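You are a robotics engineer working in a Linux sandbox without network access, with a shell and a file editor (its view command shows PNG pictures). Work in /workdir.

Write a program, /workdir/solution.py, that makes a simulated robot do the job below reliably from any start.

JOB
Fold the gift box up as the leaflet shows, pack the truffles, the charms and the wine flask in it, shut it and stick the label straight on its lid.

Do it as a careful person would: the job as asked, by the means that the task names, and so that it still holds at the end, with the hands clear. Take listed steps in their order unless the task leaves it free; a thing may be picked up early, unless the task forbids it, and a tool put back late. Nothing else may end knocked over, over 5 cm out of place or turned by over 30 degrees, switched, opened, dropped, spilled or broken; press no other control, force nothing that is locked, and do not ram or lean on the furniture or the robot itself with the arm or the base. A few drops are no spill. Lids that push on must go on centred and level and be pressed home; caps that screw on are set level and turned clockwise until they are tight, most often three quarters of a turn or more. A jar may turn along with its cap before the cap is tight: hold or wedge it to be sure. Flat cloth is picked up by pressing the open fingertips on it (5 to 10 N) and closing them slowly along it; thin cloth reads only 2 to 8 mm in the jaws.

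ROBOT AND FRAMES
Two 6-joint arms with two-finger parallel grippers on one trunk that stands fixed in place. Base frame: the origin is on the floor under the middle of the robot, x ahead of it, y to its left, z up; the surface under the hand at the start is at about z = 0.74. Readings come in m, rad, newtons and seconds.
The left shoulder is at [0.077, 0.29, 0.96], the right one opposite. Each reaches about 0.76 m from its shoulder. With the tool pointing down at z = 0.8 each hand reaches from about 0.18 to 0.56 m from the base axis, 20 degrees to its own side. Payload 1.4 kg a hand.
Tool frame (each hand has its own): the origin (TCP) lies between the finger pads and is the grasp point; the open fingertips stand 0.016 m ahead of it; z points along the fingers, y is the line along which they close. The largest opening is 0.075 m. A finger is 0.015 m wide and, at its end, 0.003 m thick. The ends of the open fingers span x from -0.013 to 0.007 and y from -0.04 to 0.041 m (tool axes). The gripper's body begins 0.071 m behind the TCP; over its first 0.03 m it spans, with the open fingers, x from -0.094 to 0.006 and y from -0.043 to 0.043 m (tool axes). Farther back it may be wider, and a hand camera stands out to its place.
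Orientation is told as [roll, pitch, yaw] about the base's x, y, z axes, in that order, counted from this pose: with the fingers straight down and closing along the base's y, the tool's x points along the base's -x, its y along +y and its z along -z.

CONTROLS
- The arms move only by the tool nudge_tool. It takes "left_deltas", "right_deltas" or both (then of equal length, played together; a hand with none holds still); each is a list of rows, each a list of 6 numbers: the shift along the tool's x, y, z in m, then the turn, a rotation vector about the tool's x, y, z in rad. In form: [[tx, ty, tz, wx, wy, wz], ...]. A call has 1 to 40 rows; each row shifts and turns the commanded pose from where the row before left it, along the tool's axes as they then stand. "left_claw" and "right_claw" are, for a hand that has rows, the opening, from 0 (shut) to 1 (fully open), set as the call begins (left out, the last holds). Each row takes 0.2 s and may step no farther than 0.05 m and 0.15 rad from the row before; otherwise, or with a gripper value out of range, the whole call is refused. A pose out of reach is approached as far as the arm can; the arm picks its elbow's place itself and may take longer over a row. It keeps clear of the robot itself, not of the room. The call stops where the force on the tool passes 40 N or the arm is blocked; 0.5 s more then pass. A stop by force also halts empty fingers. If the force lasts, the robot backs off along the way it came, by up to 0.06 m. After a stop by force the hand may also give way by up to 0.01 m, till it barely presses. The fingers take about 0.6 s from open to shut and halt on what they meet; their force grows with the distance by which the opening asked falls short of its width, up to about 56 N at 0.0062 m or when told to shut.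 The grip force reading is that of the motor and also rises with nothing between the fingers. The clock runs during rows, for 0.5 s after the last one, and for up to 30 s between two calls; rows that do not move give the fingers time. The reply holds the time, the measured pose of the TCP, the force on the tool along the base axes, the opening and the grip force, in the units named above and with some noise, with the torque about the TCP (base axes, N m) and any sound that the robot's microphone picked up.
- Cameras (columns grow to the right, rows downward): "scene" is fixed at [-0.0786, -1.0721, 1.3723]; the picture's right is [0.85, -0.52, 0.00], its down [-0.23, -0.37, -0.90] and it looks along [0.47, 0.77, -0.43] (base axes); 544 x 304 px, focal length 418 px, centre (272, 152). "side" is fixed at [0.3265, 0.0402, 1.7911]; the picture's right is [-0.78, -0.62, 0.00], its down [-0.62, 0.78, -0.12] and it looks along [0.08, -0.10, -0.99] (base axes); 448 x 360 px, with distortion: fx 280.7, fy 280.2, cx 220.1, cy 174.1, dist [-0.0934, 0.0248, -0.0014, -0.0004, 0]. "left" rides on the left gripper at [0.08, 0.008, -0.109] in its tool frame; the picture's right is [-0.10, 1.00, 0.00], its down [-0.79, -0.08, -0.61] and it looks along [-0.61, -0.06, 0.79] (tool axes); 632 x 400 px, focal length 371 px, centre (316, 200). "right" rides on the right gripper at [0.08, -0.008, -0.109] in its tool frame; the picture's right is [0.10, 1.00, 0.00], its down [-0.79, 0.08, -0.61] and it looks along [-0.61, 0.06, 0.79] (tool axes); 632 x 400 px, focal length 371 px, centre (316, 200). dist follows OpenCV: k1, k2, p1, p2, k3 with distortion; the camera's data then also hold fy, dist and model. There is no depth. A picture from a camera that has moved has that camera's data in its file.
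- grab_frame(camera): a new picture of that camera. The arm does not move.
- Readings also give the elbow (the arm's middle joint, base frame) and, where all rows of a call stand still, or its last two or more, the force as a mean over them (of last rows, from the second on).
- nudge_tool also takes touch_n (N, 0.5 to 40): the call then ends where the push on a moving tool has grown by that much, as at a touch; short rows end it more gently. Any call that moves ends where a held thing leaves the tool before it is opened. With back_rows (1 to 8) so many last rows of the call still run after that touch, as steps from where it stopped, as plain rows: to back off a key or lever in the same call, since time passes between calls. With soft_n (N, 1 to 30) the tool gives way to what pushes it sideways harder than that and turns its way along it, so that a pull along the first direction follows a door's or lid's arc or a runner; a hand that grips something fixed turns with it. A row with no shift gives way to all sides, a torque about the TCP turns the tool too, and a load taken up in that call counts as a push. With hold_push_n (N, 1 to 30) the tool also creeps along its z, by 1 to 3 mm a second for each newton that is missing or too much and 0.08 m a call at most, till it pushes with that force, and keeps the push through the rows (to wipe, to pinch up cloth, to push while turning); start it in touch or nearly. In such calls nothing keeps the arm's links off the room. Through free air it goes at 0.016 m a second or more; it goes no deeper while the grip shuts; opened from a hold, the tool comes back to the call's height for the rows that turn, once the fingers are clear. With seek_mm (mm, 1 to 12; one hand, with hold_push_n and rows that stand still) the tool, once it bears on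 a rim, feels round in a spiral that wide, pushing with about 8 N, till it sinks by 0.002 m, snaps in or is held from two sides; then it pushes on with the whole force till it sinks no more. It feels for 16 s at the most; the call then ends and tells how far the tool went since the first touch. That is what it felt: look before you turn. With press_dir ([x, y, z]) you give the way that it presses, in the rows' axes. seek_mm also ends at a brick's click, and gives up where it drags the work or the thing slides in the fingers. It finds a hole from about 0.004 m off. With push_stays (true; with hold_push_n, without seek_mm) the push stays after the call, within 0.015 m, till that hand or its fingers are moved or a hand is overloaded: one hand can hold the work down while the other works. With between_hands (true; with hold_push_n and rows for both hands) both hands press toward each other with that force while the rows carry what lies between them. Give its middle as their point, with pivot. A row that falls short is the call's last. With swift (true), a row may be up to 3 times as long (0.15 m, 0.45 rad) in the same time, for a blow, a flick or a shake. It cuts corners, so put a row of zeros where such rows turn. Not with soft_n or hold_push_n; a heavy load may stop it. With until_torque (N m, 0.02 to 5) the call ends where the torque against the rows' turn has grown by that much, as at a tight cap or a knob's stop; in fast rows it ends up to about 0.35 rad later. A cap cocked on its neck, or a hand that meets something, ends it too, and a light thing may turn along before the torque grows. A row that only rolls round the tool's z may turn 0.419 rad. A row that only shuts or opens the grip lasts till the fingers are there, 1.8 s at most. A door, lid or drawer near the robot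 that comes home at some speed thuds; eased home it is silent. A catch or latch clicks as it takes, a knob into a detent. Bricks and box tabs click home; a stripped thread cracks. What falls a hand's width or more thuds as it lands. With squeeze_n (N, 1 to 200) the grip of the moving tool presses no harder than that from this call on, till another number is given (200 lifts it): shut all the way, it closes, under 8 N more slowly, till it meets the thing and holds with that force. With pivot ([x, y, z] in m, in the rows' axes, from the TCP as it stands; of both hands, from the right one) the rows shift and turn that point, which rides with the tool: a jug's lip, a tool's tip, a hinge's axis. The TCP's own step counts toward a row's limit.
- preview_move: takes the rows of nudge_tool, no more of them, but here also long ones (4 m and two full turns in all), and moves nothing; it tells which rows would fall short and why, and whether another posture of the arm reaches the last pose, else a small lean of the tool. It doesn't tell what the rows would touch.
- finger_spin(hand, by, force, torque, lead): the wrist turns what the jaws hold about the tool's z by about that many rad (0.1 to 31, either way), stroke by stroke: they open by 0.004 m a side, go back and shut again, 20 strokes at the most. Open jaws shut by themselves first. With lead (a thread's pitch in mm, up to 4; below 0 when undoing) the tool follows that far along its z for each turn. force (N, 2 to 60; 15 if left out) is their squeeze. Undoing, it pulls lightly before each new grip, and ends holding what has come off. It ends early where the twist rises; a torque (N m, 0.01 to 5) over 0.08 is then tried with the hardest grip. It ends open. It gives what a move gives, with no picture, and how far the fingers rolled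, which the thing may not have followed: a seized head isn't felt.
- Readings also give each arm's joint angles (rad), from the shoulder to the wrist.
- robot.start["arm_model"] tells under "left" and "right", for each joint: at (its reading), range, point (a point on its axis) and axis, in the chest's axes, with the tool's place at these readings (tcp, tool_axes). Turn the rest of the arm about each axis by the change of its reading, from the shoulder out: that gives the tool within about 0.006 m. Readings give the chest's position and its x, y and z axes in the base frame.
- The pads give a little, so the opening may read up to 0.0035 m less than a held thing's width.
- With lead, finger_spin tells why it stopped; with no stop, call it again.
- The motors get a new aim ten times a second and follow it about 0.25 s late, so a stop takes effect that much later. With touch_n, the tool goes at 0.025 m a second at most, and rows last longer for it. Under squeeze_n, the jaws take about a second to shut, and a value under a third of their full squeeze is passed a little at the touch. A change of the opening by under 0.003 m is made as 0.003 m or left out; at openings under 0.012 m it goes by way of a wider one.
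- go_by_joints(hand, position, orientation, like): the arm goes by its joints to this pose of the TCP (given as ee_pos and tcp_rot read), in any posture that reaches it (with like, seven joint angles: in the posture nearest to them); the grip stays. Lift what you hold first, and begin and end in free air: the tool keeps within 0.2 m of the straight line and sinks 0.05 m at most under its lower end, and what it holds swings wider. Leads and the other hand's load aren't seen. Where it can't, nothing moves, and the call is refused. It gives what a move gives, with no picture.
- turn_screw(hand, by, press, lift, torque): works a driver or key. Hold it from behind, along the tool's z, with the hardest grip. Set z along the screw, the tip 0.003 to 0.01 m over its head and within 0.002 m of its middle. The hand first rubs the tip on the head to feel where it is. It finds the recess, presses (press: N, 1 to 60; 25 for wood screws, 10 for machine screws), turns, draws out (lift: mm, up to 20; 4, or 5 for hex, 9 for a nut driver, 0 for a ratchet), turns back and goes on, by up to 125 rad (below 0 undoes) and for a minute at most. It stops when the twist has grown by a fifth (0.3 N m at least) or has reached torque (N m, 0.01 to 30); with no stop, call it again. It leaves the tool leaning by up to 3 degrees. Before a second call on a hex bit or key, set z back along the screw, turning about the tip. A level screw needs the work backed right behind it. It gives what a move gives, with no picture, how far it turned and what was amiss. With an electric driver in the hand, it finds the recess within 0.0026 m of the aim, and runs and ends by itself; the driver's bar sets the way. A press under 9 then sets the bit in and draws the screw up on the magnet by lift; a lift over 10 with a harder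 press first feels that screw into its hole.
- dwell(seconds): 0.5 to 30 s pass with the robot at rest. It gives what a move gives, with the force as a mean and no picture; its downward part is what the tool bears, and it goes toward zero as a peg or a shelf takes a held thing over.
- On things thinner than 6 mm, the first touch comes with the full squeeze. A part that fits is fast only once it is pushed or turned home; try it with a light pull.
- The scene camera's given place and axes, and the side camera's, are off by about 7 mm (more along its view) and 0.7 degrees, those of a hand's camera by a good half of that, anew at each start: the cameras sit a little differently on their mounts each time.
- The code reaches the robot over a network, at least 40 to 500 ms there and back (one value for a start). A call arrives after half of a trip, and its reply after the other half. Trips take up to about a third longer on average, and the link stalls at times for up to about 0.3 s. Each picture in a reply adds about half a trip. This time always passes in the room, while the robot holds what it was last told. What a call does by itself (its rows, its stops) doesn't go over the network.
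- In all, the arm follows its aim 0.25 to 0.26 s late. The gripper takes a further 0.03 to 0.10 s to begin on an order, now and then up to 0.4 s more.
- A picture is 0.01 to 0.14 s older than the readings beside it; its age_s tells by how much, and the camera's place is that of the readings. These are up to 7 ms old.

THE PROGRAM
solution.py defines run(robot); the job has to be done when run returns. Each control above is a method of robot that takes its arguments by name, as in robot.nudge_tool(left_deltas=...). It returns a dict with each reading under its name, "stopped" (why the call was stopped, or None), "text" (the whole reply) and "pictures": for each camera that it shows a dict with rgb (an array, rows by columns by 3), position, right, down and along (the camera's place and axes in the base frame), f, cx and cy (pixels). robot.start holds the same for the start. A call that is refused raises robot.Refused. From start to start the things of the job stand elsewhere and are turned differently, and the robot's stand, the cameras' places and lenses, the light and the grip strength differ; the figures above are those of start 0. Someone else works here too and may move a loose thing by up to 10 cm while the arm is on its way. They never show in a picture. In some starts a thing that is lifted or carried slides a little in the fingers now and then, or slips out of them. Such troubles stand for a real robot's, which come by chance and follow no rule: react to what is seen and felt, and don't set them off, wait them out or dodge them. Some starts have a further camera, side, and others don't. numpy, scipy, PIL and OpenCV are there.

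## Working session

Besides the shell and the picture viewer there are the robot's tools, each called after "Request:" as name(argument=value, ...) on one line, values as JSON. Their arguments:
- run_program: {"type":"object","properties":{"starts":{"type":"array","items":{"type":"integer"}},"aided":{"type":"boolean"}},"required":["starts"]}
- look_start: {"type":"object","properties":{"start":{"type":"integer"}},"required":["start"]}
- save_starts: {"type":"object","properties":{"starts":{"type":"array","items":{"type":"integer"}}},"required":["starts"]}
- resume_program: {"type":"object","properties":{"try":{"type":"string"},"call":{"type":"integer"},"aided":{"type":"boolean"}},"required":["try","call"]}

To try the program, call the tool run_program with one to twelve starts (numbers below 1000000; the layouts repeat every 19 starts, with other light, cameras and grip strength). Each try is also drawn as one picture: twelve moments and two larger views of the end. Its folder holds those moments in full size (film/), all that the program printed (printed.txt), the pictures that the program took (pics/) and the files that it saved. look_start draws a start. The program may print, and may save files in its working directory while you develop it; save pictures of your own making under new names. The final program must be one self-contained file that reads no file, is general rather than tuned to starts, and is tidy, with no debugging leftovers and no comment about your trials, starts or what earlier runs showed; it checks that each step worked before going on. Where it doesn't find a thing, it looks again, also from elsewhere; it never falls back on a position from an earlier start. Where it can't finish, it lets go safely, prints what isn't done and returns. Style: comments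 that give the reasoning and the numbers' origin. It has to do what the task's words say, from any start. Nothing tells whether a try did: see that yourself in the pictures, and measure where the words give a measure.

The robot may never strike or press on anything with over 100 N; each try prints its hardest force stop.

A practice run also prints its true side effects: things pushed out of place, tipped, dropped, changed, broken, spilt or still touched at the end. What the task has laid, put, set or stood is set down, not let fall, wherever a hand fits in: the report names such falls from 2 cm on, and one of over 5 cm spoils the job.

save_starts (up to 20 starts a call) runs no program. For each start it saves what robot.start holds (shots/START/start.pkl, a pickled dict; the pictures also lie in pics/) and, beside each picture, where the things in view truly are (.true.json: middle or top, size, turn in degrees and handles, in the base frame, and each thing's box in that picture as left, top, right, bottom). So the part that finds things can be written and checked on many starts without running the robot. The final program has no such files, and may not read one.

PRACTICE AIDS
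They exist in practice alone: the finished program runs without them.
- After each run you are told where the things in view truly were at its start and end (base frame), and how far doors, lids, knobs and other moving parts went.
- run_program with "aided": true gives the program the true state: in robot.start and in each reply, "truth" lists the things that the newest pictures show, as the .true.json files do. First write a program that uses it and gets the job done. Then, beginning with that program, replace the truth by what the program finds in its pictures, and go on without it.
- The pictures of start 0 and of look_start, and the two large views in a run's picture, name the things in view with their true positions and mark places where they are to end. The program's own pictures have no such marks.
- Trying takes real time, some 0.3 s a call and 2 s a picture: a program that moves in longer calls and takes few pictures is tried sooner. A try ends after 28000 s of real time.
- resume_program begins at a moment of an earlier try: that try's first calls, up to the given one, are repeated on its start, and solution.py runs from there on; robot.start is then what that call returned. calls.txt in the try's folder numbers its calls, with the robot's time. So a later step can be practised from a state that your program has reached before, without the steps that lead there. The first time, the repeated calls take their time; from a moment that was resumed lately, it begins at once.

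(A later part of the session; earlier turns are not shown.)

```bash
cd /workdir; sed -n 1,290p src/e_fold.py
```

```text
# ---------------------------------------------------------------- folding floor and walls

# The creases are stiff, and spring back by half of their turn or by some 60 degrees,
# whichever is less. So each is bent well past its place, with the box held against it.

def on_panel(name, angles, X, Y, gap=0.0):
    """A point of the flat blank, `gap` outside the folded panel, and the panel's inward normal."""
    T = panel_poses(angles)[name]
    return apply(T, (X, Y, -gap)), T[:3, 2]


def front_grip(s, out=30, Y=62, z=35, tilt=0):
    """The jaws on the front wall; the wrist leans `out` to leave room for the other arm."""
    R = expm([0, np.radians(tilt), 0]) @ attitude(-90 * s, 0, out * s)
    return Way(R, (-56.5 + z * sind(tilt), Y * s, z * cosd(tilt)), step=15)


def wall_grip(s, out=0):
    """The jaws deep on a rolled side wall; the wrist leans away from the upright lid."""
    return Way(attitude(0, -13, out * s), (-25, 90 * s, 10), step=15)


def lid_grip(back):
    """The right jaws on the lid's far corner, from the side; they can't lean back with it."""
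    T = panel_poses({"back": back, "lid": 2})["lid"]
    return Way(expm([0, np.radians(min(88 - back, 8)), 0]) @ attitude(90, 0, -52), apply(T, (222, -62, 1.3)), step=15)


LOOSE = {"back": 9, "lid": 4}           # how far they stray, till the side walls hold them


class Folder(Worker):
    """Folds the blank into an open box."""

    def attempt(self, what, side, step, *arguments, tries=3):
        """Runs a step, which checks its own result, till it has worked.

        In between, the hand on `side` looks where the box has got to, unless that is None.
        """
        holding = set(self.holds)
        for k in range(tries):
            self.retries = k
            try:
                return step(*arguments)
            except Trouble as trouble:
                why = trouble
            for s in NAME:
                if s in holding and s in self.holds:
                    self.hold(s, 8)
                else:
                    self.withdraw(s)
            if side:
                self.look(side, LOOSE)
        raise Trouble("%s: %s" % (what, why))

    def check(self, side, crease, expected, least, creases=None, spot=NEAR):
        """Looks whether a crease has stayed bent."""
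        self.box.angles[crease] = expected
        views = self.look(side, {crease: 7, **(creases or {})}, spot)
        self.box.measure(views, crease, np.arange(-100, 31, 5))
        if self.box.angles[crease] < least:
            raise Trouble("the crease has not stayed bent")

    # ------------------------------------------------------------ holding the box

    def take(self, side, way, approach, opening, push):
        def grip():
            self.go(side, approach + [way], opening)
            self.go(side, [way.but(rest=3)], 0)
            if not self.pinches(side):
                raise Trouble("the jaws have missed it")

        self.attempt("taking hold of the box", side, grip)
        self.holds[side] = self.box.frame, way
        self.hold(side, push)

    def hold(self, side, push):
        """Presses the held box on the table, where friction keeps it in place."""
        self.go(side, [self.holds[side][1].but(force=(0, 0, -push), rest=1)])

    def take_front(self, side, way, push):
        self.take(side, way, [way.but((-5, 15 * side, 35), 65, step=40), way.but(back=50)], 28, push)

    def take_wall(self, side, push):
        way = wall_grip(side)
        self.take(side, way, [way.but(back=85, step=40, rest=2)], 34, push)

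    def let_go(self, side):
        way = self.holds[side][1]
        self.hold(side, 0)
        back = (95 - way.p[2]) / -way.R[2, 2] if way.p[2] < 95 else 90
        self.go(side, [way.but(rest=2), way.but(back=back)], 27)
        del self.holds[side]

    def carry(self, side, preferred, work, push):
        """Slides the held box to a place that suits `work`, near `preferred` = (x, y, yaw)."""
        place, (frame, way) = self.find_place(preferred, work), self.holds[side]
        beside = (0, -150 * side, 0)
        if np.linalg.norm(apply(place, beside) - apply(self.box.frame, beside)) > 30:
            self.park(-side)
        for ahead in (0, 10, 20):       # the shelf may bar the hand sooner than was thought
            self.box.frame, last = pose(None, (ahead, 0, 0)) @ place, self.box.frame
            frame = self.box.frame @ inv(last) @ frame
            self.holds[side] = frame, way
            with contextlib.suppress(Trouble):
                return self.go(side, [way.but((0, 0, 2)), way.but(force=(0, 0, -push), rest=2)])
        raise Trouble("the box can't be moved to where it is needed")

    # ------------------------------------------------------------ the front and back walls

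    def make_room(self, s):
        """Pushes the blank away from the robot, if the shelf bars hand s from its front edge.

        Gives whether it had to.
        """

        def barred(frame, spare):
            # The hand's hulls are 16 mm too generous on this side.
            way = Way(attitude(-90 * s, -17), (-134, 48 * s, 0), (0, -20 * s, 16))
            return self.arm[s].shortfall([way], frame, 0, 40) > 16 - spare

        start, yaw = self.box.frame, yaw_of(self.box.frame)
        if not barred(start, 3):
            return False
        # Askew, the blank is shorter from front to back.
        for turned, spare in itertools.product(yaw - s * np.arange(0, 30, 3), (15, 8)):
            goals = [planar(start[0, 3] + dx, start[1, 3], turned) for dx in range(0, 160, 4)]
            goal = next((goal for goal in goals if not barred(goal, spare)), start)
            if apply(goal, self.box.outline["tuck"])[:, 0].max() < self.room[1]:
                break
        # A fingertip in each of two opposite corners between ear and flap steers it fully.

        def corner(h, gap, z, squeeze=0.0, step=40):
            inward = np.array([h * s, -h, 0])
            R = attitude(-90 * h - yaw, lean) if h == s else attitude(-90 * h, 4)
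            return Way(R, (-61.5 * h * s, 147 * h, z) - gap * inward,
                       force=squeeze * inward - (0, 0, 2.5 * (z == 0)), step=step)

        for lean in (4, 8, 12, 16):     # the nearer hand turns its flat side to the shelf, and leans off it
            if self.arm[s].reaches([corner(s, 14, 0)], start):
                break
        self.both({h: [corner(h, 14, 110), corner(h, 14, 20)] for h in NAME}, {h: 0 for h in NAME})
        for h in NAME:
            self.touch(h, corner(h, 0, 0).R, corner(h, 14, 0).p[:2], force=7)
        paths = {h: [corner(h, 14, 0).within(start), corner(h, 0, 0, 3, 5).within(start)] for h in NAME}
        for t in np.linspace(0, 1, 7)[1:]:
            frame = planar(*((1 - t) * start + t * goal)[:2, 3], (1 - t) * yaw + t * yaw_of(goal))
            for h in NAME:
                paths[h].append(corner(h, 0, 0, 3, 8).within(frame))
        self.both(paths, frame=BASE)
        self.box.frame = goal
        self.both({h: [corner(h, 0, 0, 3).but(rest=3), corner(h, 6, 1, step=5), corner(h, 10, 15, step=7),
                       corner(h, 14, 110)] for h in NAME})
        return True

    def lift_front(self):
        """Raises the front wall off the table and takes it in the jaws; gives that hand.

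        Nothing fits under the flat card. So one hand pins the floor while a fingertip of the
        other bears on the wall's cut edge and lifts it by friction, till it slips off near
        30 degrees. The wall then stays high enough for the fingertip to get under it.
        """
        for k in range(3):
            s = LEFT if yaw_of(self.box.frame) < 0 else RIGHT
            self.park(-s)
            self.look(s, {"front": 5}, (-60, 150, 110, -90))
            if k:       # the last push fell short, so the leaflet may be in the way
                self.room[1] = apply(self.box.frame, self.box.outline["tuck"])[:, 0].max()
            if not self.make_room(s):
                break
        lean, pad, Y = attitude(50 * s, 11, -37 * s), (0, -20 * s, 16), 48 * s

        def pin(push, against=0.0):
            return Way(lean, (-3, 12 * s, 1.5), lowest(lean), (-against, 0, -push))

        def beside(tilt, X, z, force=(0, 0, 0), step=40):
            return Way(attitude(-90 * s, -tilt), (X, Y, z), pad, force, step)

        def lifting(angle, tilt, push, up=0.0, under=0.0):
            X = -56.5 - 71 * cosd(angle) + under * np.tan(np.radians(tilt))
            return beside(tilt, X, 71 * sind(angle) - under, (push, 0, up))

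        self.both({-s: [pin(0).but((3, -82 * s, 120)), pin(0).but((0, 0, 18))],
                   s: [beside(4, -136, 100).but((0, 40 * s, 0)), beside(4, -136, 20)]}, {-s: 0, s: 40})
        self.touch(-s, lean, pin(0).p[:2], 1.5, lowest(lean))
        self.both({-s: [pin(21)], s: [beside(4, -135, 15)]})
        self.touch(s, attitude(-90 * s, -4), (-135, Y), 0, pad, 7)
        self.go(s, [beside(4, -135, 0, (0, 0, -4)), beside(4, -125, 0, (3, 0, -4), 4).but(rest=1)])
        # The crease takes up to 4.5 N at the edge, and the friction there is 0.5: hence 9 N.
        self.both({s: [beside(4, -127.5, 0, (push, 0, -3)) for push in (4.5, 6, 7.5, 9)],
                   -s: [pin(21, against) for against in (2.3, 3.5, 4.7, 5.9)]})
        self.go(s, [lifting(angle, 4 + angle / 3, 9, min(angle / 4, 2)) for angle in range(3, 28, 3)])
        self.both({s: [lifting(27, 15, 4), lifting(24, 16, 0, 0, -3), beside(17, -134, 25),
                       beside(17, -134, 4, step=9)], -s: [pin(17, 3), pin(17)]})
        self.touch(s, attitude(-90 * s, -17), (-133, Y), 0, pad, 6)
        self.both({s: [lifting(4, 17, push, 0, 4) for push in (1, 3, 5, 6)],
                   -s: [pin(17, against) for against in (1, 2, 3, 4)]})
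        self.go(s, [lifting(angle, 17, 6, 2, 4) for angle in (8, 12, 17, 22, 27)])
        self.both({s: [lifting(angle, 18, push, 1, under) for angle, push, under in
                       ((33, 5.5, 4), (40, 5, 5), (47, 4, 8), (54, 3.5, 13), (62, 3, 22))],
                   -s: [pin(17, against) for against in (4, 3, 3, 2, 2)]})
        way = front_grip(s, tilt=-18)
        self.both({s: [way.but(step=8, rest=1)], -s: [pin(12)]}, {s: 20})
        self.go(s, [way.but(rest=3)], 0)
        self.go(-s, [pin(0), pin(0).but((13, -82 * s, 100))])
        if not self.pinches(s):
            raise Trouble("the jaws have missed it")
        # The wall's edge may have caught on the finger, short of the intended grip.
        caught = apply(inv(self.box.frame) @ self.arm[s].true(), TIP) - way.p
        self.holds[s] = self.box.frame @ pose(None, caught * (caught[2] > 3)), way
        self.hold(s, 0)
        self.check(-s, "front", 72, 50)
        return s, caught[2] > 3

    def flip(self):
        """Creases the back wall, which is too stiff to lift by friction with the lid on it.

        The left hand pins it, and the right swings the floor up and over it by the front wall.
        """
        lean = attitude(-90, 20, 40)
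        pin = Way(lean, (112, 82, 1.5), lowest(lean))
        aside = [pin.but((38, 58, 70)), Way(attitude(-45, -10, 20), (130, 270, 190), pin.point)]

        def swung(angle, inward=0.0, onward=0.0, high=0.0, tilt=8):
            radial = np.array([-cosd(angle), 0, sind(angle)])
            force = onward * np.array([sind(angle), 0, cosd(angle)]) - inward * radial
            way = front_grip(RIGHT, tilt=min(angle / 3 - 5, tilt))
            return way.but((113, 0, high) + 113 * radial, force=force, step=12)

        self.go(LEFT, [pin.but((5, 48, 90)), pin.but((0, 0, 14))], 0)
        self.touch(LEFT, lean, pin.p[:2], 1.5, pin.point)
        self.go(LEFT, [pin.but(force=(0, 0, -19))])
        # The two creases take 5 N at the front wall. The inward force keeps the hinge on the table,
        # but it would jam the floor short of upright.
        self.go(RIGHT, [swung(angle, np.interp(angle, (0, 50, 80), (0, 7, 4)), min(3 + angle / 16, 7.5))
                        for angle in range(6, 97, 6)])
        for onward in (7.5, 10, 12.5, 15):
            self.go(RIGHT, [swung(98, 4, onward).but(rest=3)])
            past = apply(inv(self.frame(RIGHT)) @ self.arm[RIGHT].true(), TIP)[0] - swung(90).p[0]
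            if past > 15:
                break
        # From here on the floor presses the crease on the table, and the pin is in its way.
        over = [swung(angle, 12 - (angle - 110) / 6, 6 - (angle - 110) / 30)
                for angle in np.linspace(max(105, 90 + past / 2), 143, 8)]
        self.go(RIGHT, over[:1])
        self.go(LEFT, aside)
        self.go(RIGHT, over[1:])
        self.wait(5)
        # Left to itself, the hinge would now slide along behind the hand. So the lid is pinned
        # while the floor is drawn back past upright.
        self.go(RIGHT, [swung(130, high=3), swung(112, high=6, tilt=0), swung(95, high=6, tilt=-8)])
        pin = pin.but((55, -7, 0))
        self.go(LEFT, [pin.but((15, 70, 70)), pin.but((0, 0, 14), step=20), pin.but(force=(0, 0, -14), step=4, rest=1)])
        self.go(RIGHT, [swung(angle, 0, -4.5, 5, -4).but(rest=3 * (angle == 68)) for angle in (86, 77, 68)])
        self.both({LEFT: [pin.but((0, 0, 4)), pin.but((15, 70, 70)), aside[1]],
                   RIGHT: [swung(64, high=1, tilt=0)]})
        self.go(RIGHT, [swung(angle) for angle in range(50, -1, -10)])
        self.hold(RIGHT, 10)
        self.box.angles["lid"] = 3
        self.check(LEFT, "back", 62, 45, LOOSE)

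    def overfold_front(self, top):
        """Bends the front wall right over, to `top` degrees.

        Twisting it, the right hand soon meets the back wall. So it opens wide, and the left goes
        on with a finger laid across the wall's edge: pressed straight down, the box stays put.
        """

        def across(angle, push=0.0, above=0.0, step=5):
            edge = on_panel("front", {"front": angle}, -127.5, 80, 0)[0]
            return Way(attitude(-90, -52), edge + (0, 0, above), (0, -5.5, 2), (0, 0, -push), step)

        twist = [front_grip(RIGHT, 30 + tilt / 6, tilt=tilt).but(force=(0, 0, -6)) for tilt in (0, 12, 24, 34)]
        self.go(RIGHT, twist)
        self.go(LEFT, [across(124, 0, 60, 40).but((0, 70, 0)), across(124, 0, 35, 25), across(124, 0, 8, 12),
                       across(124, 6)], 0)
        self.both({RIGHT: [twist[-1].but(force=(0, 0, 0), rest=3)], LEFT: [across(127, 8)]}, {RIGHT: OPENING})
        with contextlib.suppress(Trouble):      # the trunk may bar the wrist from the last bit
            self.go(LEFT, [across(134, 8), across(141, 9), across(top, 11).but(rest=2)])
        self.wait(3)
        self.go(LEFT, [across(138, 6), across(124, 4)])
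        self.go(RIGHT, [twist[-1].but(rest=4)], 0)
        self.go(LEFT, [across(124, 0, 8), across(124, 0, 35, 15), across(124, 0, 60, 30).but((0, 70, 0))])
        self.go(RIGHT, twist[::-1])

    def set_front(self):
        """Creases the front wall so that it stays upright by itself."""
        grip, ears = front_grip(RIGHT), [("front ear", s) for s in NAME]
```

```bash
cd /workdir; sed -n 291,530p src/e_fold.py
```

```text
        for top in (148, 152, 156):
            self.overfold_front(top)
            self.go(RIGHT, [grip.but(rest=3)], 36)
            # The side flaps have bent the ears back a little.
            self.box.angles.update(dict.fromkeys(ears, -7), front=84)
            self.look(LEFT, {**LOOSE, "front": 6, **dict.fromkeys(ears, 6)})
            rest, self.box.angles["front"] = self.box.angles["front"], 90
            self.go(RIGHT, [grip.but(rest=3)], 0)
            self.hold(RIGHT, 8)
            if rest > 81:
                return
        raise Trouble("the front wall springs back too far")

    def take_lid(self):
        """The right hand changes over to the lid, and so holds the back wall upright.

        If that leant back, its ear's corner would keep the side wall from closing.
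        """
        self.take_front(LEFT, front_grip(LEFT, 28, 54, 46, -2), 8)     # high, over the folded ear
        self.let_go(RIGHT)
        self.look(RIGHT, LOOSE)
        leaning = lid_grip(self.box.angles["back"] + self.box.angles["lid"] / 2)
        self.take(RIGHT, lid_grip(86), [leaning.but((-60, 0, 0), 95, step=40), leaning.but(back=90, step=30), leaning], 70, 9)
        self.let_go(LEFT)
        self.box.angles.update(back=86, lid=2, front=88)
        self.look(LEFT, {"back": 4, "lid": 4, "front": 3, ("outer", LEFT): 4})
        frame, way = self.holds[RIGHT]
        self.holds[RIGHT] = frame, way.but((2.5 * np.clip(self.box.angles["back"] - 86, -5, 5), 0, 0))
        self.hold(RIGHT, 10)

    # ------------------------------------------------------------ the ears

    def fold_back_ear(self, s, top):
        """Pushes the ear round from behind."""
        ear, rest = ("back ear", s), self.box.angles["back"]
        lever = 38 - 4 * self.retries       # the finger may have slipped off its end

        def at(wall, angle, yaw, lean_x, lean_y, push=0.0, gap=4):
            angles = {"back": wall if s == LEFT else min(wall, rest + 4), ear: angle}
            p, normal = on_panel(ear, angles, 83, (90 + lever) * s, gap)
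            return Way(attitude(yaw * s, lean_x, lean_y * s), p, force=push * 38 / lever * normal, step=7)

        # The hand lies low, so that its body passes under the lid's wing.
        behind = at(rest, 0, 10, 0, 55, gap=17)
        self.go(s, [behind.but((-10, 80 * s, 70), step=40), behind.but((0, 30 * s, 16), step=20), behind], 0)
        # Till the left side wall holds it, the push draws the back wall up as well.
        self.go(s, [at(rest + 10, 0, 10, 0, 56, 1), at(90, 0, 12, -3, 57, 2), at(90, 30, 25, -12, 54, 3),
                    at(90, 60, 42, -21, 47, 2), at(90, 90, 55, -26, 40, 2), at(88, 115, 60, -28, 38, 2),
                    at(84, top, 60, -29, 37, 2)])
        self.wait(3)
        clear = at(90, 85, 55, -26, 40, gap=12)
        self.go(s, [at(88, 110, 60, -28, 38), clear, clear.but((-10, 70 * s, 70), step=20)])
        self.check(s, ear, top - 62, 55, LOOSE)

    def fold_front_ear(self, s):
        ear = "front ear", s

        def at(angle, yaw, lean_x, lean_y, push=0.0, gap=4):
            angles = {"front": min(self.box.angles["front"] + 3, 90), ear: angle}
            p, normal = on_panel(ear, angles, -98.5, 126 * s, gap)
            return Way(attitude(yaw * s, lean_x, lean_y * s), p, force=push * normal, step=8)

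        before = at(-20, -70, -10, 25, gap=15)      # the side flap may have bent it back that far
        self.go(s, [before.but((0, 50 * s, 90), step=40), before.but(step=15)], 0)
        self.go(s, [at(0, -70, -10, 25, 2), at(22, -65, -12, 25, 3), at(45, -60, -14, 25, 3),
                    at(68, -55, -12, 27, 2), at(90, -50, -10, 30, 2), at(115, -50, -8, 33, 2),
                    at(144, -50, -8, 38, 2)])
        self.wait(3)
        clear = at(85, -50, -10, 30, gap=12)
        self.go(s, [at(110, -50, -8, 33), clear, clear.but((0, 50 * s, 80), step=20)])
        self.check(s, ear, 80, 55, LOOSE)

    # ------------------------------------------------------------ the side walls

    def raise_flap(self, s):
        """The holding hand tips the box, so that the other can fork the flap and crease it."""
        grip = self.holds[-s][1]
        lift = (1, 0, 16) if s == LEFT else (0, 0, 1)

        def fork(Y, z, lean=48, force=(0, 0, 0), step=12):
            return Way(attitude(0, 0, lean * s), (-15, Y * s, z), (0, 32.5 * s, 16), force, step)

        def at(angle, radius, lean, push=0.0):
            return fork(93.4 + radius * cosd(angle) + 1.5 * sind(angle),
                        1.5 + radius * sind(angle) - 1.5 * cosd(angle), lean,
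                        (0, -s * push * sind(angle), push * cosd(angle)))

        self.both({-s: [grip.but(lift).within(about((0, -93 * s, 0), (4.8 * s, 0, 0)))],
                   s: [fork(255, 90, step=40)]}, {s: 65})
        self.go(s, [fork(254, 12, step=25), fork(220, 11, step=8)])
        self.both({-s: [grip.but((0, 0, 2)), grip.but(force=(0, 0, -10))],
                   s: [at(7, 125, 48), at(12, 122, 48, 0.5)]})
        # The fork moves in toward the crease: pushed at its end, the flap would bend at the next one.
        self.go(s, [at(20, 112, 48, 1), at(30, 102, 48, 2), at(45, 97, 45, 2), at(60, 95, 38, 2),
                    at(78, 95, 30, 2)])
        self.wait(3)
        self.go(s, [at(55, 97, 40), at(35, 105, 48), at(25, 135, 48), at(22, 165, 48), at(45, 200, 40)])
        self.box.angles.update({("top", s): 4, ("inner", s): 3})
        self.check(s, ("outer", s), 26, 14, {**LOOSE, ("top", s): 7}, FAR)

    def roll_wall(self, s):
        """Stands the outer wall up, and turns the inner wall over it into the box."""
        angles = self.box.angles
        end = on_panel(("inner", s), angles, 0, 240 * s)[0]
        under = min(22, np.degrees(np.arctan2(end[2], abs(end[1]) - 93.4)) - 8)

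        def stick(angle, radius, lean, push=0.0):
            normal = np.array([0, -s * sind(angle), cosd(angle)])
            p = (-36, s * (93.4 + radius * cosd(angle)), 1.5 + radius * sind(angle))
            return Way(attitude(0, -10, lean * s), p - 5 * normal, force=push * normal, step=12)

        def over(angle, radius, lean, push=3.0):
            normal = np.array([0, -s * sind(angle), cosd(angle)])
            p = (-34, s * (90 + radius * cosd(angle)), 72 + radius * sind(angle))
            return Way(attitude(0, -11, lean * s), p - 3 * normal, (0, -39 * s, 16), push * normal, 10)

        self.go(s, [stick(45, 200, 40).but(step=40), stick(under - 2, 170, 40), stick(under, 128, 40)], 0)
        self.go(s, [stick(45, 126, 40, 1), stick(60, 124, 36, 1.5), stick(75, 122, 28, 1.5),
                    stick(90, 120, 22, 2), over(100, 50, 20, 0).but((0, 2 * s, 0))])
        # Opened, the inner finger goes on with the flap while the outer one stays outside the box.
        self.go(s, [over(100, 50, 20, 0).but(rest=2)], OPENING)
        self.go(s, [over(110, 45, 20), over(130, 42, 18), over(150, 42, 15), over(170, 42, 12),
                    over(190, 48, 8), over(210, 54, 4)])

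    def pinch_wall(self, s):
        """Presses the two layers together, which also grips the ears between them."""
        grip = wall_grip(s).but((0, 0, 28))
        for width, out in ((55, 5), (40, 3), (25, 1)):      # leaning out, it clears the other arm
            self.go(s, [wall_grip(s, out).but((0, s * (5 - width / 2), 28), rest=1)], width)
        self.go(s, [grip.but((0, -2 * s, 0), rest=3)], 0)
        self.holds[s] = self.box.frame, grip
        self.box.angles.update({(name, s): 90 for name in ("outer", "top", "inner", "front ear", "back ear")})
        self.hold(s, 6)

    def lock_wall(self, s):
        """Slides down the pinched wall, which draws the tabs into the floor till they click."""
        (frame, high), grip, clicks = self.holds[s], wall_grip(s), self.clicks
        z = high.p[2]
        for k in range(3):
            if k or self.arm[s].width > 10.5:   # two layers and an ear read 9 mm
                # The tabs have stuck on the floor short of their slots. A low pinch shifts them.
                with contextlib.suppress(Trouble):      # the wrists come close, though this one leans out
                    self.go(s, [wall_grip(s, 3).but((0, -3 * s, z - 10), rest=2),
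                                wall_grip(s, 4).but((0, -7 * s, 0), step=8)], 36)
                self.go(s, [wall_grip(s, 1).but((0, -2 * s, 0), rest=5)], 0, squeeze_n=200)
                self.go(s, [grip.but(rest=2), high.but(step=10)], 20)
            # The pads slide under twice their squeeze. Aimed just past them, the hand pushes with 30 N at most.
            squeeze, z = 16, high.p[2]
            self.go(s, [high.but(rest=4)], 0, squeeze_n=squeeze)
            while self.clicks == clicks and z > 16 and squeeze > 6:
                with contextlib.suppress(Trouble):      # a stop by force only means that they have stuck
                    self.go(s, [grip.but((0, 0, z - 14), force=(0, 0, -20), step=3, rest=2)], 0, squeeze_n=squeeze)
                before, z = z, apply(inv(frame) @ self.arm[s].true(), TIP)[2]
                squeeze -= 2 if z > before - 1.5 else 0
            self.go(s, [grip.but((0, 0, z - 10))])
            if self.clicks > clicks:
                break
        else:
            raise Trouble("the %s wall's tabs don't click home" % NAME[s])
        self.go(s, [grip.but((0, 0, z - 10), rest=2), grip.but(step=10)], 22, squeeze_n=200)
        self.go(s, [grip.but(rest=3)], 0)
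        self.holds[s] = frame, grip

    def seat_wall(self, s):
        """Presses the wall's top down on the ears, which sets the front and back walls square."""
        # Laid across it, the finger bears on the top's inner edge.
        across = Way(attitude(-15 * s, 0, 50 * s), (-36, 85 * s, 75), (0, 5.5 * s, 2), step=4)
        self.go(s, [across.but((-10, 10 * s, 35), step=30), across.but((0, 0, 6), step=12)], 0)
        self.go(s, [across.but((0, 0, -3), force=(0, 0, -18), rest=3)])
        self.go(s, [across.but((0, 0, 6)), across.but((-10, 10 * s, 35), step=15)])

    # ------------------------------------------------------------ in the leaflet's order

    def raise_walls(self):
        s, caught = self.attempt("raising the front wall", None, self.lift_front)

        def work(job):
            job.holds[s] = job.holds[s][0], front_grip(s)
            job.hold(s, 6)
            job.box.angles["front"] = 90
            job.look(-s, {"front": 3})
            # The right hand is to hold the wall, and exactly.
            for taker in [RIGHT] if s == LEFT else [LEFT, RIGHT] if caught else []:
                job.take_front(taker, front_grip(taker), 6)
                job.let_go(-taker)
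                job.look(-taker, {"front": 3})
            job.attempt("raising the back wall", LEFT, job.flip)
            job.set_front()

        self.holds[s] = self.holds[s][0], front_grip(s, tilt=-4)
        self.carry(s, (333, -20, 0), work, 0)
        work(self)

    def fold_left_ears(self):
        def work(job):
            job.look(LEFT, LOOSE)
            job.attempt("folding an ear", LEFT, job.fold_back_ear, LEFT, 138)
            job.attempt("folding an ear", LEFT, job.fold_front_ear, LEFT)
            job.attempt("raising the left wall", LEFT, job.raise_flap, LEFT)

        self.carry(RIGHT, (330, -10, 0), work, 8)
        work(self)

    def fold_left_side(self):
        def work(job):
            job.look(LEFT, LOOSE)
            job.take_lid()
            job.roll_wall(LEFT)
            job.pinch_wall(LEFT)
            job.lock_wall(LEFT)
            job.let_go(RIGHT)
            job.box.angles.update(back=84, front=87, lid=0)

        self.carry(RIGHT, (330, 0, 0), work, 8)
        work(self)

    def fold_right_side(self):
        def work(job):
            job.look(RIGHT, {"front": 3, "back": 3, "lid": 4})
            job.attempt("folding an ear", RIGHT, job.fold_back_ear, RIGHT, 146)
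            job.attempt("folding an ear", RIGHT, job.fold_front_ear, RIGHT)
            job.attempt("raising the right wall", RIGHT, job.raise_flap, RIGHT)
            job.roll_wall(RIGHT)
            job.pinch_wall(RIGHT)
            job.lock_wall(RIGHT)
            for s in NAME:
                job.hold(-s, 8)
                job.let_go(s)
                job.seat_wall(s)
                if s == LEFT:
                    job.take_wall(s, 8)
            job.box.angles.update(front=89, back=89, lid=0)

        self.carry(LEFT, (330, 50, 0), work, 8)
        work(self)
        self.park(RIGHT)
```

```bash
cd /workdir; cat src/f_pack.py src/g_run.py
```

```text
# ---------------------------------------------------------------- packing, shutting, labelling

LID_TOP = 71.5
LABEL_PLACE = pose(None, (-1, -18, LID_TOP))     # on the leaflet it lies right of the lid's middle
LABEL_ON_FEEDER = pose(None, (-43, 0, 75))      # it overhangs toward the robot
# Leaning toward its shoulder, the left hand reaches the box farther from the tray.
LEAN = expm([np.radians(-12), 0, 0])
PACKING = LEAN @ attitude(-90)
# The way from the tray into the box leads round the lid's wing, and high over the wall.
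PACK_ROUTE = [Way(PACKING, p, step=30)
              for p in ((10, 215, 130), (-25, 165, 130), (-15, 60, 130), (-3, 0, 130))]


def on_tuck(lid, tuck):
    """The motions of the tuck flap and of the lid, from their flat places."""
    poses = panel_poses({"back": 89, "lid": lid, "tuck": tuck})
    return poses["tuck"], poses["lid"]


def label_ways(R):
    """The outermost of the waypoints by which the label is peeled off or laid on."""
    return [Way(R, p) for p in ((-66, 0, 40), (-52, 0, 0), (-22, 0, 0), (10, 0, 90))]


class Job(Folder):
    """Packs, shuts and labels the folded box."""

    def __init__(self, robot):
        super().__init__(robot)
        self.goods = make_goods()
        self.label = Thing.block((80, 70), white, (0, 0.2))
        self.stack = 3.0                # height of the floor, or of the goods on it

    # ------------------------------------------------------------ the goods

    def item_grip(self, item):
        """The frame in which to take one of the goods, either way round, and the grip in it."""
        first = 180 * (abs(yaw_of(item.frame)) > 90)
        for turn, lean in itertools.product((0, 180), (0, 6, 12, 18, 25, -6, -12)):
            # Leaning across the item, the jaws turn it square to them as they shut.
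            grip = Way(attitude(-90, -lean * cosd(turn)), (0, 0, 8), step=10)
            frame = item.frame @ pose(turn_z(first + turn))
            ways = [grip.but((0, 0, z), R=R) for z in (0, 100) for R in (grip.R, LEAN @ grip.R)]
            if self.arm[LEFT].reaches(ways, frame):
                return frame, grip
        raise Trouble("it is out of reach")

    def shows(self, view, item, span=24, turn=6, least=0.33):
        """Whether one of the goods is in the view close to its frame, which is then set."""
        for mark in item.marks:
            mark.frame = item.frame
            stands_out = mark.search([view], span, turn, 2, 2)
            on_edge = mark.fit([view], (8, 6), reaches=(6, 4, 3))
            self.sc = stands_out, on_edge, mark.edges(view, 4)[4].sum()
            if stands_out * on_edge > least and mark.edges(view, 4)[4].sum() > 0.45 * len(mark.rim["body"]):
                item.frame = mark.frame
                return True
        return False

    def spot_item(self, item, span, turn):
        """Whether the left camera shows one of the goods within `span` of its frame."""
        view, start, beyond = self.glance(LEFT), item.frame, self.tray.frame[1, 3] + 160
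        view.hide(self.box.hulls() + [corners((0, 200), (-900, 900), (TABLE_Z, 850)),
                                      corners((0, 900), (beyond, 900), [TABLE_Z])], 5)
        for _ in range(4 if span > 100 else 1):
            item.frame = start
            item.search([view], span, turn, 6, 10, 0.7)
            if self.shows(view, item):
                return True
            view.hide(item.hulls(), 0)      # that was something else of the same colour
        return False

    def find_item(self, item):
        """Finds one of the goods, on the tray or off it, and ends with the open hand over it."""
        tray, yaw = self.tray.frame[:3, 3], (yaw_of(self.tray.frame) + 90) % 180 - 90
        between = (tray + self.box.frame[:3, 3]) / 2
        for centre, turn in ((tray, yaw - 90), (tray - (0, 40, 0), yaw - 80), (between, -90), (tray, -10),
                             (tray + (110, 0, 0), -10)):
            self.aim(LEFT, attitude(turn), centre, 350, 0)
            item.frame = planar(*centre[:2], 0)
            if not self.spot_item(item, 222, 180):
                continue
            # The second look comes as late as it can, in case someone has moved the thing.
            for height in (95, 50):
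                X, Y, _ = apply(inv(self.tray.frame), item.frame[:3, 3])
                item.frame[2, 3] = TABLE_Z - 4.5 * (abs(X) > 135 or abs(Y) > 75)
                frame, grip = self.item_grip(item)
                self.settle(LEFT, grip.but((0, 0.35 * height, height), step=40), frame, OPENING)
                if not self.spot_item(item, 18, 10):
                    break
            else:
                return self.item_grip(item)
        raise Trouble("it isn't found")

    def check_grip(self):
        if not 38 < self.arm[LEFT].width < 56:      # the goods are 46 to 50 mm wide
            raise Trouble("it isn't in the jaws")

    def lies_in_box(self, item, turned, Y):
        self.settle(LEFT, Way(PACKING, (-5, 35, 115), step=20), self.box.frame, OPENING)
        item.frame = self.box.frame @ pose(turn_z(turned), (0, Y, self.stack - 5))
        view = self.glance(LEFT)
        return self.shows(view, item, least=0.2) or self.shows(view, item, 36, 30, 0.2)      # it is dim in there

    def put_back(self, route, frame, grip):
        """Takes the hand back along the route, and what it may still hold to where that lay."""
        way = self.arm[LEFT].way
        self.go(LEFT, [way.but((0, 0, max(0, TABLE_Z + 110 - way.p[2])), step=15)], frame=BASE)
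        behind = [w for w in route[::-1] if w.p[1] > apply(inv(self.box.frame), way.p)[1]]
        if behind:
            self.go(LEFT, behind)
        if self.arm[LEFT].width > 20:
            lifted, low = grip.but((0, 0, 95), step=25), grip.but((0, 0, 3), step=5)
            self.go(LEFT, [lifted, grip.but((0, 0, 30), step=20), low], frame=frame)
            self.go(LEFT, [low.but(rest=3), lifted], OPENING, frame)
        self.go(LEFT, route[:-3] + route[-3:-2], OPENING, squeeze_n=200)

    def pack_item(self, name, Y):
        """Lays one of the goods on those that are in the box, lengthwise, with its middle at Y."""
        item = self.goods[name]
        self.look(LEFT, {"lid": 3})
        frame, grip = self.find_item(item)
        grip = grip.but(R=LEAN @ grip.R)
        turned = yaw_of(inv(frame) @ item.frame)
        X, side, _ = apply(inv(self.box.frame), frame[:3, 3])
        route = ([Way(PACKING, (X, 215, 120), step=30)] if X > 10 and side < 215 else []) + PACK_ROUTE
        laid = Way(PACKING, (0, Y, self.stack + 2.5), step=4)
        above = laid.but((-4, 0, 98 - self.stack), step=25)
        self.go(LEFT, [grip.but((0, 0, 28), step=20), grip.but(rest=1)], frame=frame)
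        self.go(LEFT, [grip.but(rest=5)], 0, frame, squeeze_n=30)
        try:
            self.check_grip()
            self.go(LEFT, [grip.but((0, 0, 12), step=6), grip.but((0, 0, 95), step=25)], frame=frame)
            self.check_grip()
            self.go(LEFT, route[:-3] + [route[-3].but(rest=3)])
            self.check_grip()
            if self.has_moved([self.view(None)]):
                raise Trouble("the box has been moved")
            self.go(LEFT, [route[-2], above.but(rest=3)])
            if self.arm[LEFT].width > 20:       # else it has slipped out, maybe into the box
                self.go(LEFT, [laid.but((0, 0, 10), step=20), laid.but(force=(0, 0, -3), rest=1)])
                self.go(LEFT, [laid.but(rest=3), above.but((4, 0, 0), step=20)], 57, squeeze_n=200)
        except Trouble:
            self.put_back(route, frame, grip)
            raise
        inside = self.lies_in_box(item, turned, Y)
        self.go(LEFT, route[-2:-4:-1], squeeze_n=200)
        if not inside:
            raise Trouble("it isn't in the box")
        self.stack += item.heights[1] - 4

    def pack(self):
        def work(job):
            job.let_go(LEFT)
            job.go(LEFT, PACK_ROUTE + [PACK_ROUTE[-1].but((0, 0, -125))])

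        # Turned to the left, the upright lid is out of the way of the left wrist. Its wing
        # stands 145 mm out, and over the tray the gripper's body reaches 95 mm toward it.
        self.carry(LEFT, (358, min(0, self.tray.frame[1, 3] - 300), 27), work, 5)
        self.let_go(LEFT)
        self.go(LEFT, [Way(wall_grip(LEFT).R, (-62, 90, 105)), Way(attitude(-90), (-62, 130, 105))])
        # The first lies to the left, as the fingers widen to the right; the others leave room
        # for a finger beside the left wall.
        for name, Y in zip(self.goods, (10, 0, -4)):
            self.attempt("packing the " + name, None, self.pack_item, name, Y, tries=4)

    # ------------------------------------------------------------ the lid

    def fold_wing(self, s):
        """Bends the wing right over: if it rested under 85 degrees, it would land on the wall."""
        wing, lever = ("wing", s), 46 - 6 * self.retries     # the finger may have slipped off its end

        def at(angle, yaw, lean_x, lean_y, push=0.0, gap=4):
            # The push first swings the lid forward a little.
            p, normal = on_panel(wing, {"back": 89, "lid": 2.7 * push * cosd(angle), wing: angle},
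                                 188, (82 + lever) * s, gap)
            return Way(attitude(yaw * s, lean_x, lean_y * s), p, force=push * 48 / lever * normal, step=9)

        beside, behind = at(0, 10, -9, 45, gap=16), at(0, 10, -3, 45, gap=16)
        self.go(s, [beside.but((-20, 75 * s, 20), step=40), beside.but((0, 45 * s, 12), step=20), behind], 0)
        self.go(s, [at(0, 10, -3, 45, 1), at(30, 25, -8, 43, 3), at(60, 42, -15, 40, 3), at(90, 55, -24, 36, 3),
                    at(120, 60, -32, 34, 3), at(148, 60, -38, 34, 3), at(152, 60, -38, 34, 4.2)])
        self.wait(3)
        clear = at(85, 55, -24, 36, gap=14)
        self.go(s, [at(120, 60, -32, 34), clear, clear.but((-20, 60 * s, 20), step=20)])
        self.check(s, wing, 92, 60, {"lid": 4}, FACING)

    def fold_tuck(self):
        """Takes the tuck flap from the side and twists it, with the lid drawn back against that."""

        def pinch(lid, tuck, push=0.0):
            T, lid_pose = on_tuck(lid, tuck)
            z, x = np.array([-sind(68), -cosd(68), 0]), np.array([-cosd(68), sind(68), 0])
            return Way(T[:3, :3] @ np.c_[x, np.cross(z, x), z], apply(T, (265, 40, 1.5)),
                       force=-push * lid_pose[:3, 2], step=14)

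        lid, tuck = self.box.angles.get("lid", 0), self.box.angles.get("tuck", 0)
        grip = pinch(lid - 2, tuck + 12)
        self.go(LEFT, [grip.but((-50, 90, -20), 50, step=40), grip.but(back=50), grip], 50)
        self.go(LEFT, [grip.but(rest=3)], 0)
        self.go(LEFT, [pinch(-42 * t, 12 + 82 * t, 4.5) for t in (0.33, 0.67, 1)])
        self.wait(1)
        self.go(LEFT, [pinch(-12, 48)])
        self.go(LEFT, [pinch(-12, 48).but(rest=2), pinch(-16, 48).but(back=52),
                       pinch(-16, 48).but((-50, 100, -30), 52, step=40)], 40)
        self.box.angles["lid"] = -12
        self.check(LEFT, "tuck", 48, 30, {"lid": 6})

    def close_lid(self):
        """One finger keeps the tuck flap in past the front wall, while the other brings the lid down."""

        def near(lid, tuck, width, push=0.0, gap=0.0, tilt=0):
            T = on_tuck(lid, tuck)[0]
            return Way(expm([0, np.radians(tilt), 0]) @ attitude(-90, 0, 22), apply(T, (281.5, 25, -0.5 - gap)),
                       (5.5, -width / 2, 16), push * T[:3, 2], 10)

        def far(lid, tilt, push=0.0, gap=0.0):
            T = on_tuck(lid, 0)[1]
            return Way(expm([0, np.radians(tilt), 0]) @ attitude(-90, 0, 22), apply(T, (191, 25, -0.5 - gap)),
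                       (5.5, 31, 16), (0, 0, -push), 7)

        lid, tuck = self.box.angles["lid"], self.box.angles["tuck"]
        if lid < 55:
            above = near(lid, tuck, 55, gap=30)
            self.go(LEFT, [above.but((-30, 140, 20), step=40), above.but((0, 0, 18), step=40), above,
                           near(lid, tuck, 55, gap=8)], 55)
            self.go(LEFT, [near(max(lid, l), max(tuck, t), 55, push) for l, t, push in
                           ((-9, 55, 1), (-3, 70, 2), (2, 85, 3), (3, 100, 3.5), (3, 112, 3.5))])
            self.box.angles.update(lid=max(lid, 10), tuck=60)       # where they would spring back to
            for turns in ((5, 15, 30, 45), (55, 62, 68)):
                self.go(LEFT, [near(max(lid, l), 116, 47, tilt=min(0, 31 - l))
                               .but(force=(-0.5, 0, -4.5), rest=2 * (l in (5, 45))) for l in turns], 47)
                if self.arm[LEFT].astray(13):
                    raise Trouble("the lid has caught on something")
        else:
            self.go(LEFT, [far(lid, -15, gap=70).but(step=40), far(lid, -15, gap=8)], 62)
        self.go(LEFT, [far(max(lid, l), tilt, push).but(rest=int(l == 72)) for l, tilt, push in
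                       ((70, -15, 4), (72, 0, 5), (78, 3, 5), (84, 3, 6), (89, 3, 7), (91, 3, 10))], 62)
        self.wait(2)
        self.go(LEFT, [far(90, 3, gap=6), far(90, 3, gap=15), far(90, 3, gap=70).but(step=20)])
        self.box.angles.update({"tuck": 90, ("wing", LEFT): 90, ("wing", RIGHT): 90})
        self.check(LEFT, "lid", 90, 85)

    def shut(self):
        def work(job):
            job.look(RIGHT, {"lid": 3})
            job.attempt("folding a wing", RIGHT, job.fold_wing, RIGHT)
            job.take_front(RIGHT, front_grip(RIGHT, 42, 46, 48), 14)
            job.let_go(LEFT)
            job.go(LEFT, [Way(wall_grip(LEFT).R, (-62, 110, 110))])
            job.look(LEFT, {"lid": 3})
            job.attempt("folding a wing", LEFT, job.fold_wing, LEFT)
            job.attempt("folding the tuck flap", LEFT, job.fold_tuck)
            job.let_go(RIGHT)
            job.park(RIGHT)
            job.look(LEFT, {"lid": 4, "tuck": 6})
            job.attempt("shutting the lid", LEFT, job.close_lid)

        def work_and_label(job):        # the shut box can't be gripped to move it again
            work(job)
            job.go(RIGHT, [way.within(LABEL_PLACE) for way in label_ways(R)])

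        self.label.frame = self.feeder.frame @ LABEL_ON_FEEDER
        R = self.label_attitude(0.02)
        self.look(LEFT, {"lid": 3})
        self.go(LEFT, [Way(attitude(-90), (-62, 130, 105)), Way(wall_grip(LEFT).R, (-62, 90, 105))])
        self.take_wall(LEFT, 8)
        self.carry(LEFT, (345, 0, 8), work_and_label, 14)
        work(self)

    # ------------------------------------------------------------ the label

    def find_label(self):
        """Finds it on the feeder. The jaws stay as they are, in case they hold it after all."""
        for k in range(4):
            self.aim(RIGHT, attitude(0), apply(self.feeder.frame, (-20, 0, 75)), 250 + 40 * k, None)
            view = self.view(RIGHT, screened=False)
            self.feeder.search([view, self.view(None, screened=False)], 110, 24)
            self.feeder.fit([view], (15, 8))
            self.label.frame = self.feeder.frame @ LABEL_ON_FEEDER
            self.label.search([view], 15, 16, 3, 4)
            if self.label.fit([view], (6, 4), reaches=(10, 6, 4, 3, 3)) > 0.6:
                return self.adopt(RIGHT, view)
        raise Trouble("the label isn't found")

    def label_attitude(self, box_weight):
        """The flattest attitude in which the right hand can take the label, and lay it."""
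        best, frames = np.inf, (self.label.frame, self.box.frame @ LABEL_PLACE)
        for pitch, heading, roll in itertools.product((52, 58, 64), (0, 12, -12, 24, -24), (1, -1)):
            z, x = turn_z(heading)[:, 0], -roll * turn_z(heading)[:, 1]
            R = expm([0, np.radians(pitch), 0]) @ np.c_[x, np.cross(z, x), z]
            short = [self.arm[RIGHT].shortfall(label_ways(R), frame, 4, 36) for frame in frames]
            cost = short[0] + box_weight * short[1] + (pitch + abs(heading)) / 20
            if cost < best:
                best, choice = cost, R
                self.lab = np.round(short).tolist(), pitch, heading, roll
        return choice

    def peel_label(self, R):
        """Lifts the overhanging end with the lower finger, shuts on it, and peels the label off."""

        def lower(X, z, width):
            return Way(R, (X, 0, z), (0, -np.sign(R[2, 1]) * width / 2, 16), step=4)

        self.go(RIGHT, [Way(R, (-55, 0, 45), rest=SETTLE)], 72, self.label.frame)
        view = self.view(RIGHT, screened=False)
        # Where the feeder glares, only the overhanging third of the outline shows.
        if self.label.fit([view], (3, 2), reaches=(14, 10, 6, 4, 3, 3)) < 0.25:
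            raise Trouble("the label has been moved")
        self.adopt(RIGHT, view)
        # The finger rises from well below: coming forward, it would shove the label along by its edge.
        frame, slope = self.label.frame, abs(R[0, 1] / R[2, 1])
        depth = min(15 * slope, 72 * abs(R[2, 1]) - 6)
        self.go(RIGHT, [lower(-50, -depth, 72).but(step=12), lower(-31, -depth, 72).but(step=6, rest=2),
                        lower(-31, 0, 72).but(rest=2)], frame=frame)
        # Shut on at once, the label would stand on edge between the pads. It bends where it leaves
        # the feeder, at X = -13: the pads have to end up in line with that bend, or above it.
        for width, X, z in ((54, -24, 5), (36, -24, 7), (18, -23, 9)):
            self.go(RIGHT, [lower(X, z, width).but(rest=3), lower(X, z + 2, width - 18).but(rest=1)], width, frame)
        self.go(RIGHT, [lower(-23, 11, 0).but(rest=4)], 0, frame)
        self.go(RIGHT, [Way(R, (z / 2 - 26, 0, z), step=4) for z in (18, 32, 48, 65, 90)], 0, frame)

    def aim_label(self, R):
        """Holds the label over the lid, and gives the frame in which to lay it.

        It may have slid in the jaws. The right camera sees it edge on, but the left one sees
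        its far edge and the box together.
        """
        tip, pitch = np.array([-6, 0, 82]), expm([0, np.arctan(abs(R[0, 1] / R[2, 1])) + 0.04, 0])
        hanging = pose(pitch, tip + 29 * pitch[:, 0])       # it droops by 2 degrees; 11 mm are in the jaws
        self.go(RIGHT, [Way(R, (0, -100, 95), step=30).within(LABEL_PLACE)])
        for k in range(4):
            frame = self.box.frame @ LABEL_PLACE
            self.settle(RIGHT, Way(R, tip, step=20), frame)
            self.aim(LEFT, frame[:3, :3] @ attitude(-90 + 8 * k, 0, 25), apply(frame, (35, 40, 0)), 300)
            views = [self.view(LEFT), self.view(None)]
            if self.has_moved(views):
                self.match(views, {}, True)
                continue
            self.match(views, {}, False)
            views[0].doubt, place = (0.5, 0.1), self.box.frame @ LABEL_PLACE
            self.label.frame = place @ hanging
            self.label.search(views[:1], 21, 0, 3)
            if self.label.fit(views[:1], (6, 4), reaches=(10, 6, 4, 3, 3)) > 0.55:
                seen = inv(place) @ self.label.frame
                beyond = apply(seen, (40, 0, 0))[0] - apply(hanging, (40, 0, 0))[0]
                return frame @ pose(turn_z(-0.7 * yaw_of(inv(hanging) @ seen)), (-beyond, 0, 0))
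        self.park(LEFT)
        raise Trouble("it isn't in the jaws")

    def lay_label(self, R, frame):
        """Sets the far edge down first, and rolls the label on along the path of peeling."""
        lower = (0, -np.sign(R[2, 1]) * 7, 16)
        self.go(RIGHT, [Way(R, (-8, 0, 68), step=6, rest=3)]
                + [Way(R, (0.53 * z - 35, 0, z), step=4, rest=1) for z in (50, 44, 34, 20, 6)], frame=frame)
        self.go(RIGHT, [Way(R, (-35, 0, 4), lower, step=3, rest=2), Way(R, (-60, 0, 6), lower, step=5),
                        Way(R, (-66, 0, 40), lower, step=12)], 14, frame)

    def press_label(self):
        """Dabs the label down all over; rubbing would drag the light box along."""
        R, frame = attitude(45, -15), inv(self.box.frame) @ self.label.frame
        self.go(RIGHT, [Way(R, (0, 0, 25), lowest(R)).within(frame)], 0)
        self.touch(RIGHT, frame[:3, :3] @ R, frame[:2, 3], LID_TOP, lowest(R), 8)
        for X, Y in itertools.product((0, 28, -32), (0, -24, 24)):
            above = Way(R, (X, Y, 12), lowest(R), step=14).within(frame)
            down = above.but((0, 0, -12), force=(0, 0, -7), step=4, rest=2)
            self.go(RIGHT, [above.but(rest=2), down, above.but(step=5, rest=1)])
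        self.go(RIGHT, [Way(R, (-30, -30, 80), lowest(R)).within(frame)])

    def label_on_lid(self):
        """Finds the label on the lid; gives its pose against the place where it belongs."""
        for k in range(3):
            views = self.look(RIGHT, spot=(0, 135 + 10 * k, 200, -90))
            views[0].doubt = (0.5, 0.1)
            place = self.label.frame = self.box.frame @ LABEL_PLACE
            self.label.search(views[:1], 30, 21, 3, 3)
            if self.label.fit(views[:1], (6, 4), reaches=(10, 6, 4, 3, 3)) > 0.6:
                return inv(place) @ self.label.frame
        raise Trouble("it isn't seen on the lid")

    def fetch_label(self, shift_at_box):
        self.find_label()
        R = self.label_attitude(1)
        self.peel_label(R)
        self.arm[RIGHT].correct(shift_at_box - self.arm[RIGHT].shift)
        return R, self.aim_label(R)

    def stick_label(self):
        self.park(LEFT)
        self.look(RIGHT)
        self.lay_label(*self.attempt("taking the label", None, self.fetch_label, self.arm[RIGHT].shift))
        self.park(LEFT)
        self.label_on_lid()
        self.press_label()
        off = self.label_on_lid()
        if abs(yaw_of(off)) > 6 or np.linalg.norm(off[:2, 3]) > 15:
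            raise Trouble("it lies %.0f mm and %.0f degrees off" % (np.linalg.norm(off[:2, 3]), yaw_of(off)))

    def prepare(self):
        self.calibrate()
        self.survey()

    def steps(self):
        return [("finding the things", self.prepare),
                ("raising the front and back walls", self.raise_walls),
                ("folding the ears in", self.fold_left_ears),
                ("folding the left side wall", self.fold_left_side),
                ("folding the right side wall", self.fold_right_side),
                ("packing the goods", self.pack),
                ("shutting the box", self.shut),
                ("sticking the label on", self.stick_label)]

    def stand_back(self):
        """Lets go of the box where it stands, and takes both hands away."""
        for s in NAME:
            try:
                self.withdraw(s)
                self.park(s)
            except (Trouble, self.robot.Refused):
                print("The %s hand could not be taken away." % NAME[s])


def run(robot):
    job = Job(robot)
    steps = job.steps()
    for k, (_, step) in enumerate(steps):
        try:
            step()
        except (Trouble, robot.Refused) as trouble:
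            print("Stopped (%s). Not done: %s." % (trouble, ", ".join(what for what, _ in steps[k:])))
            break
    job.stand_back()
```

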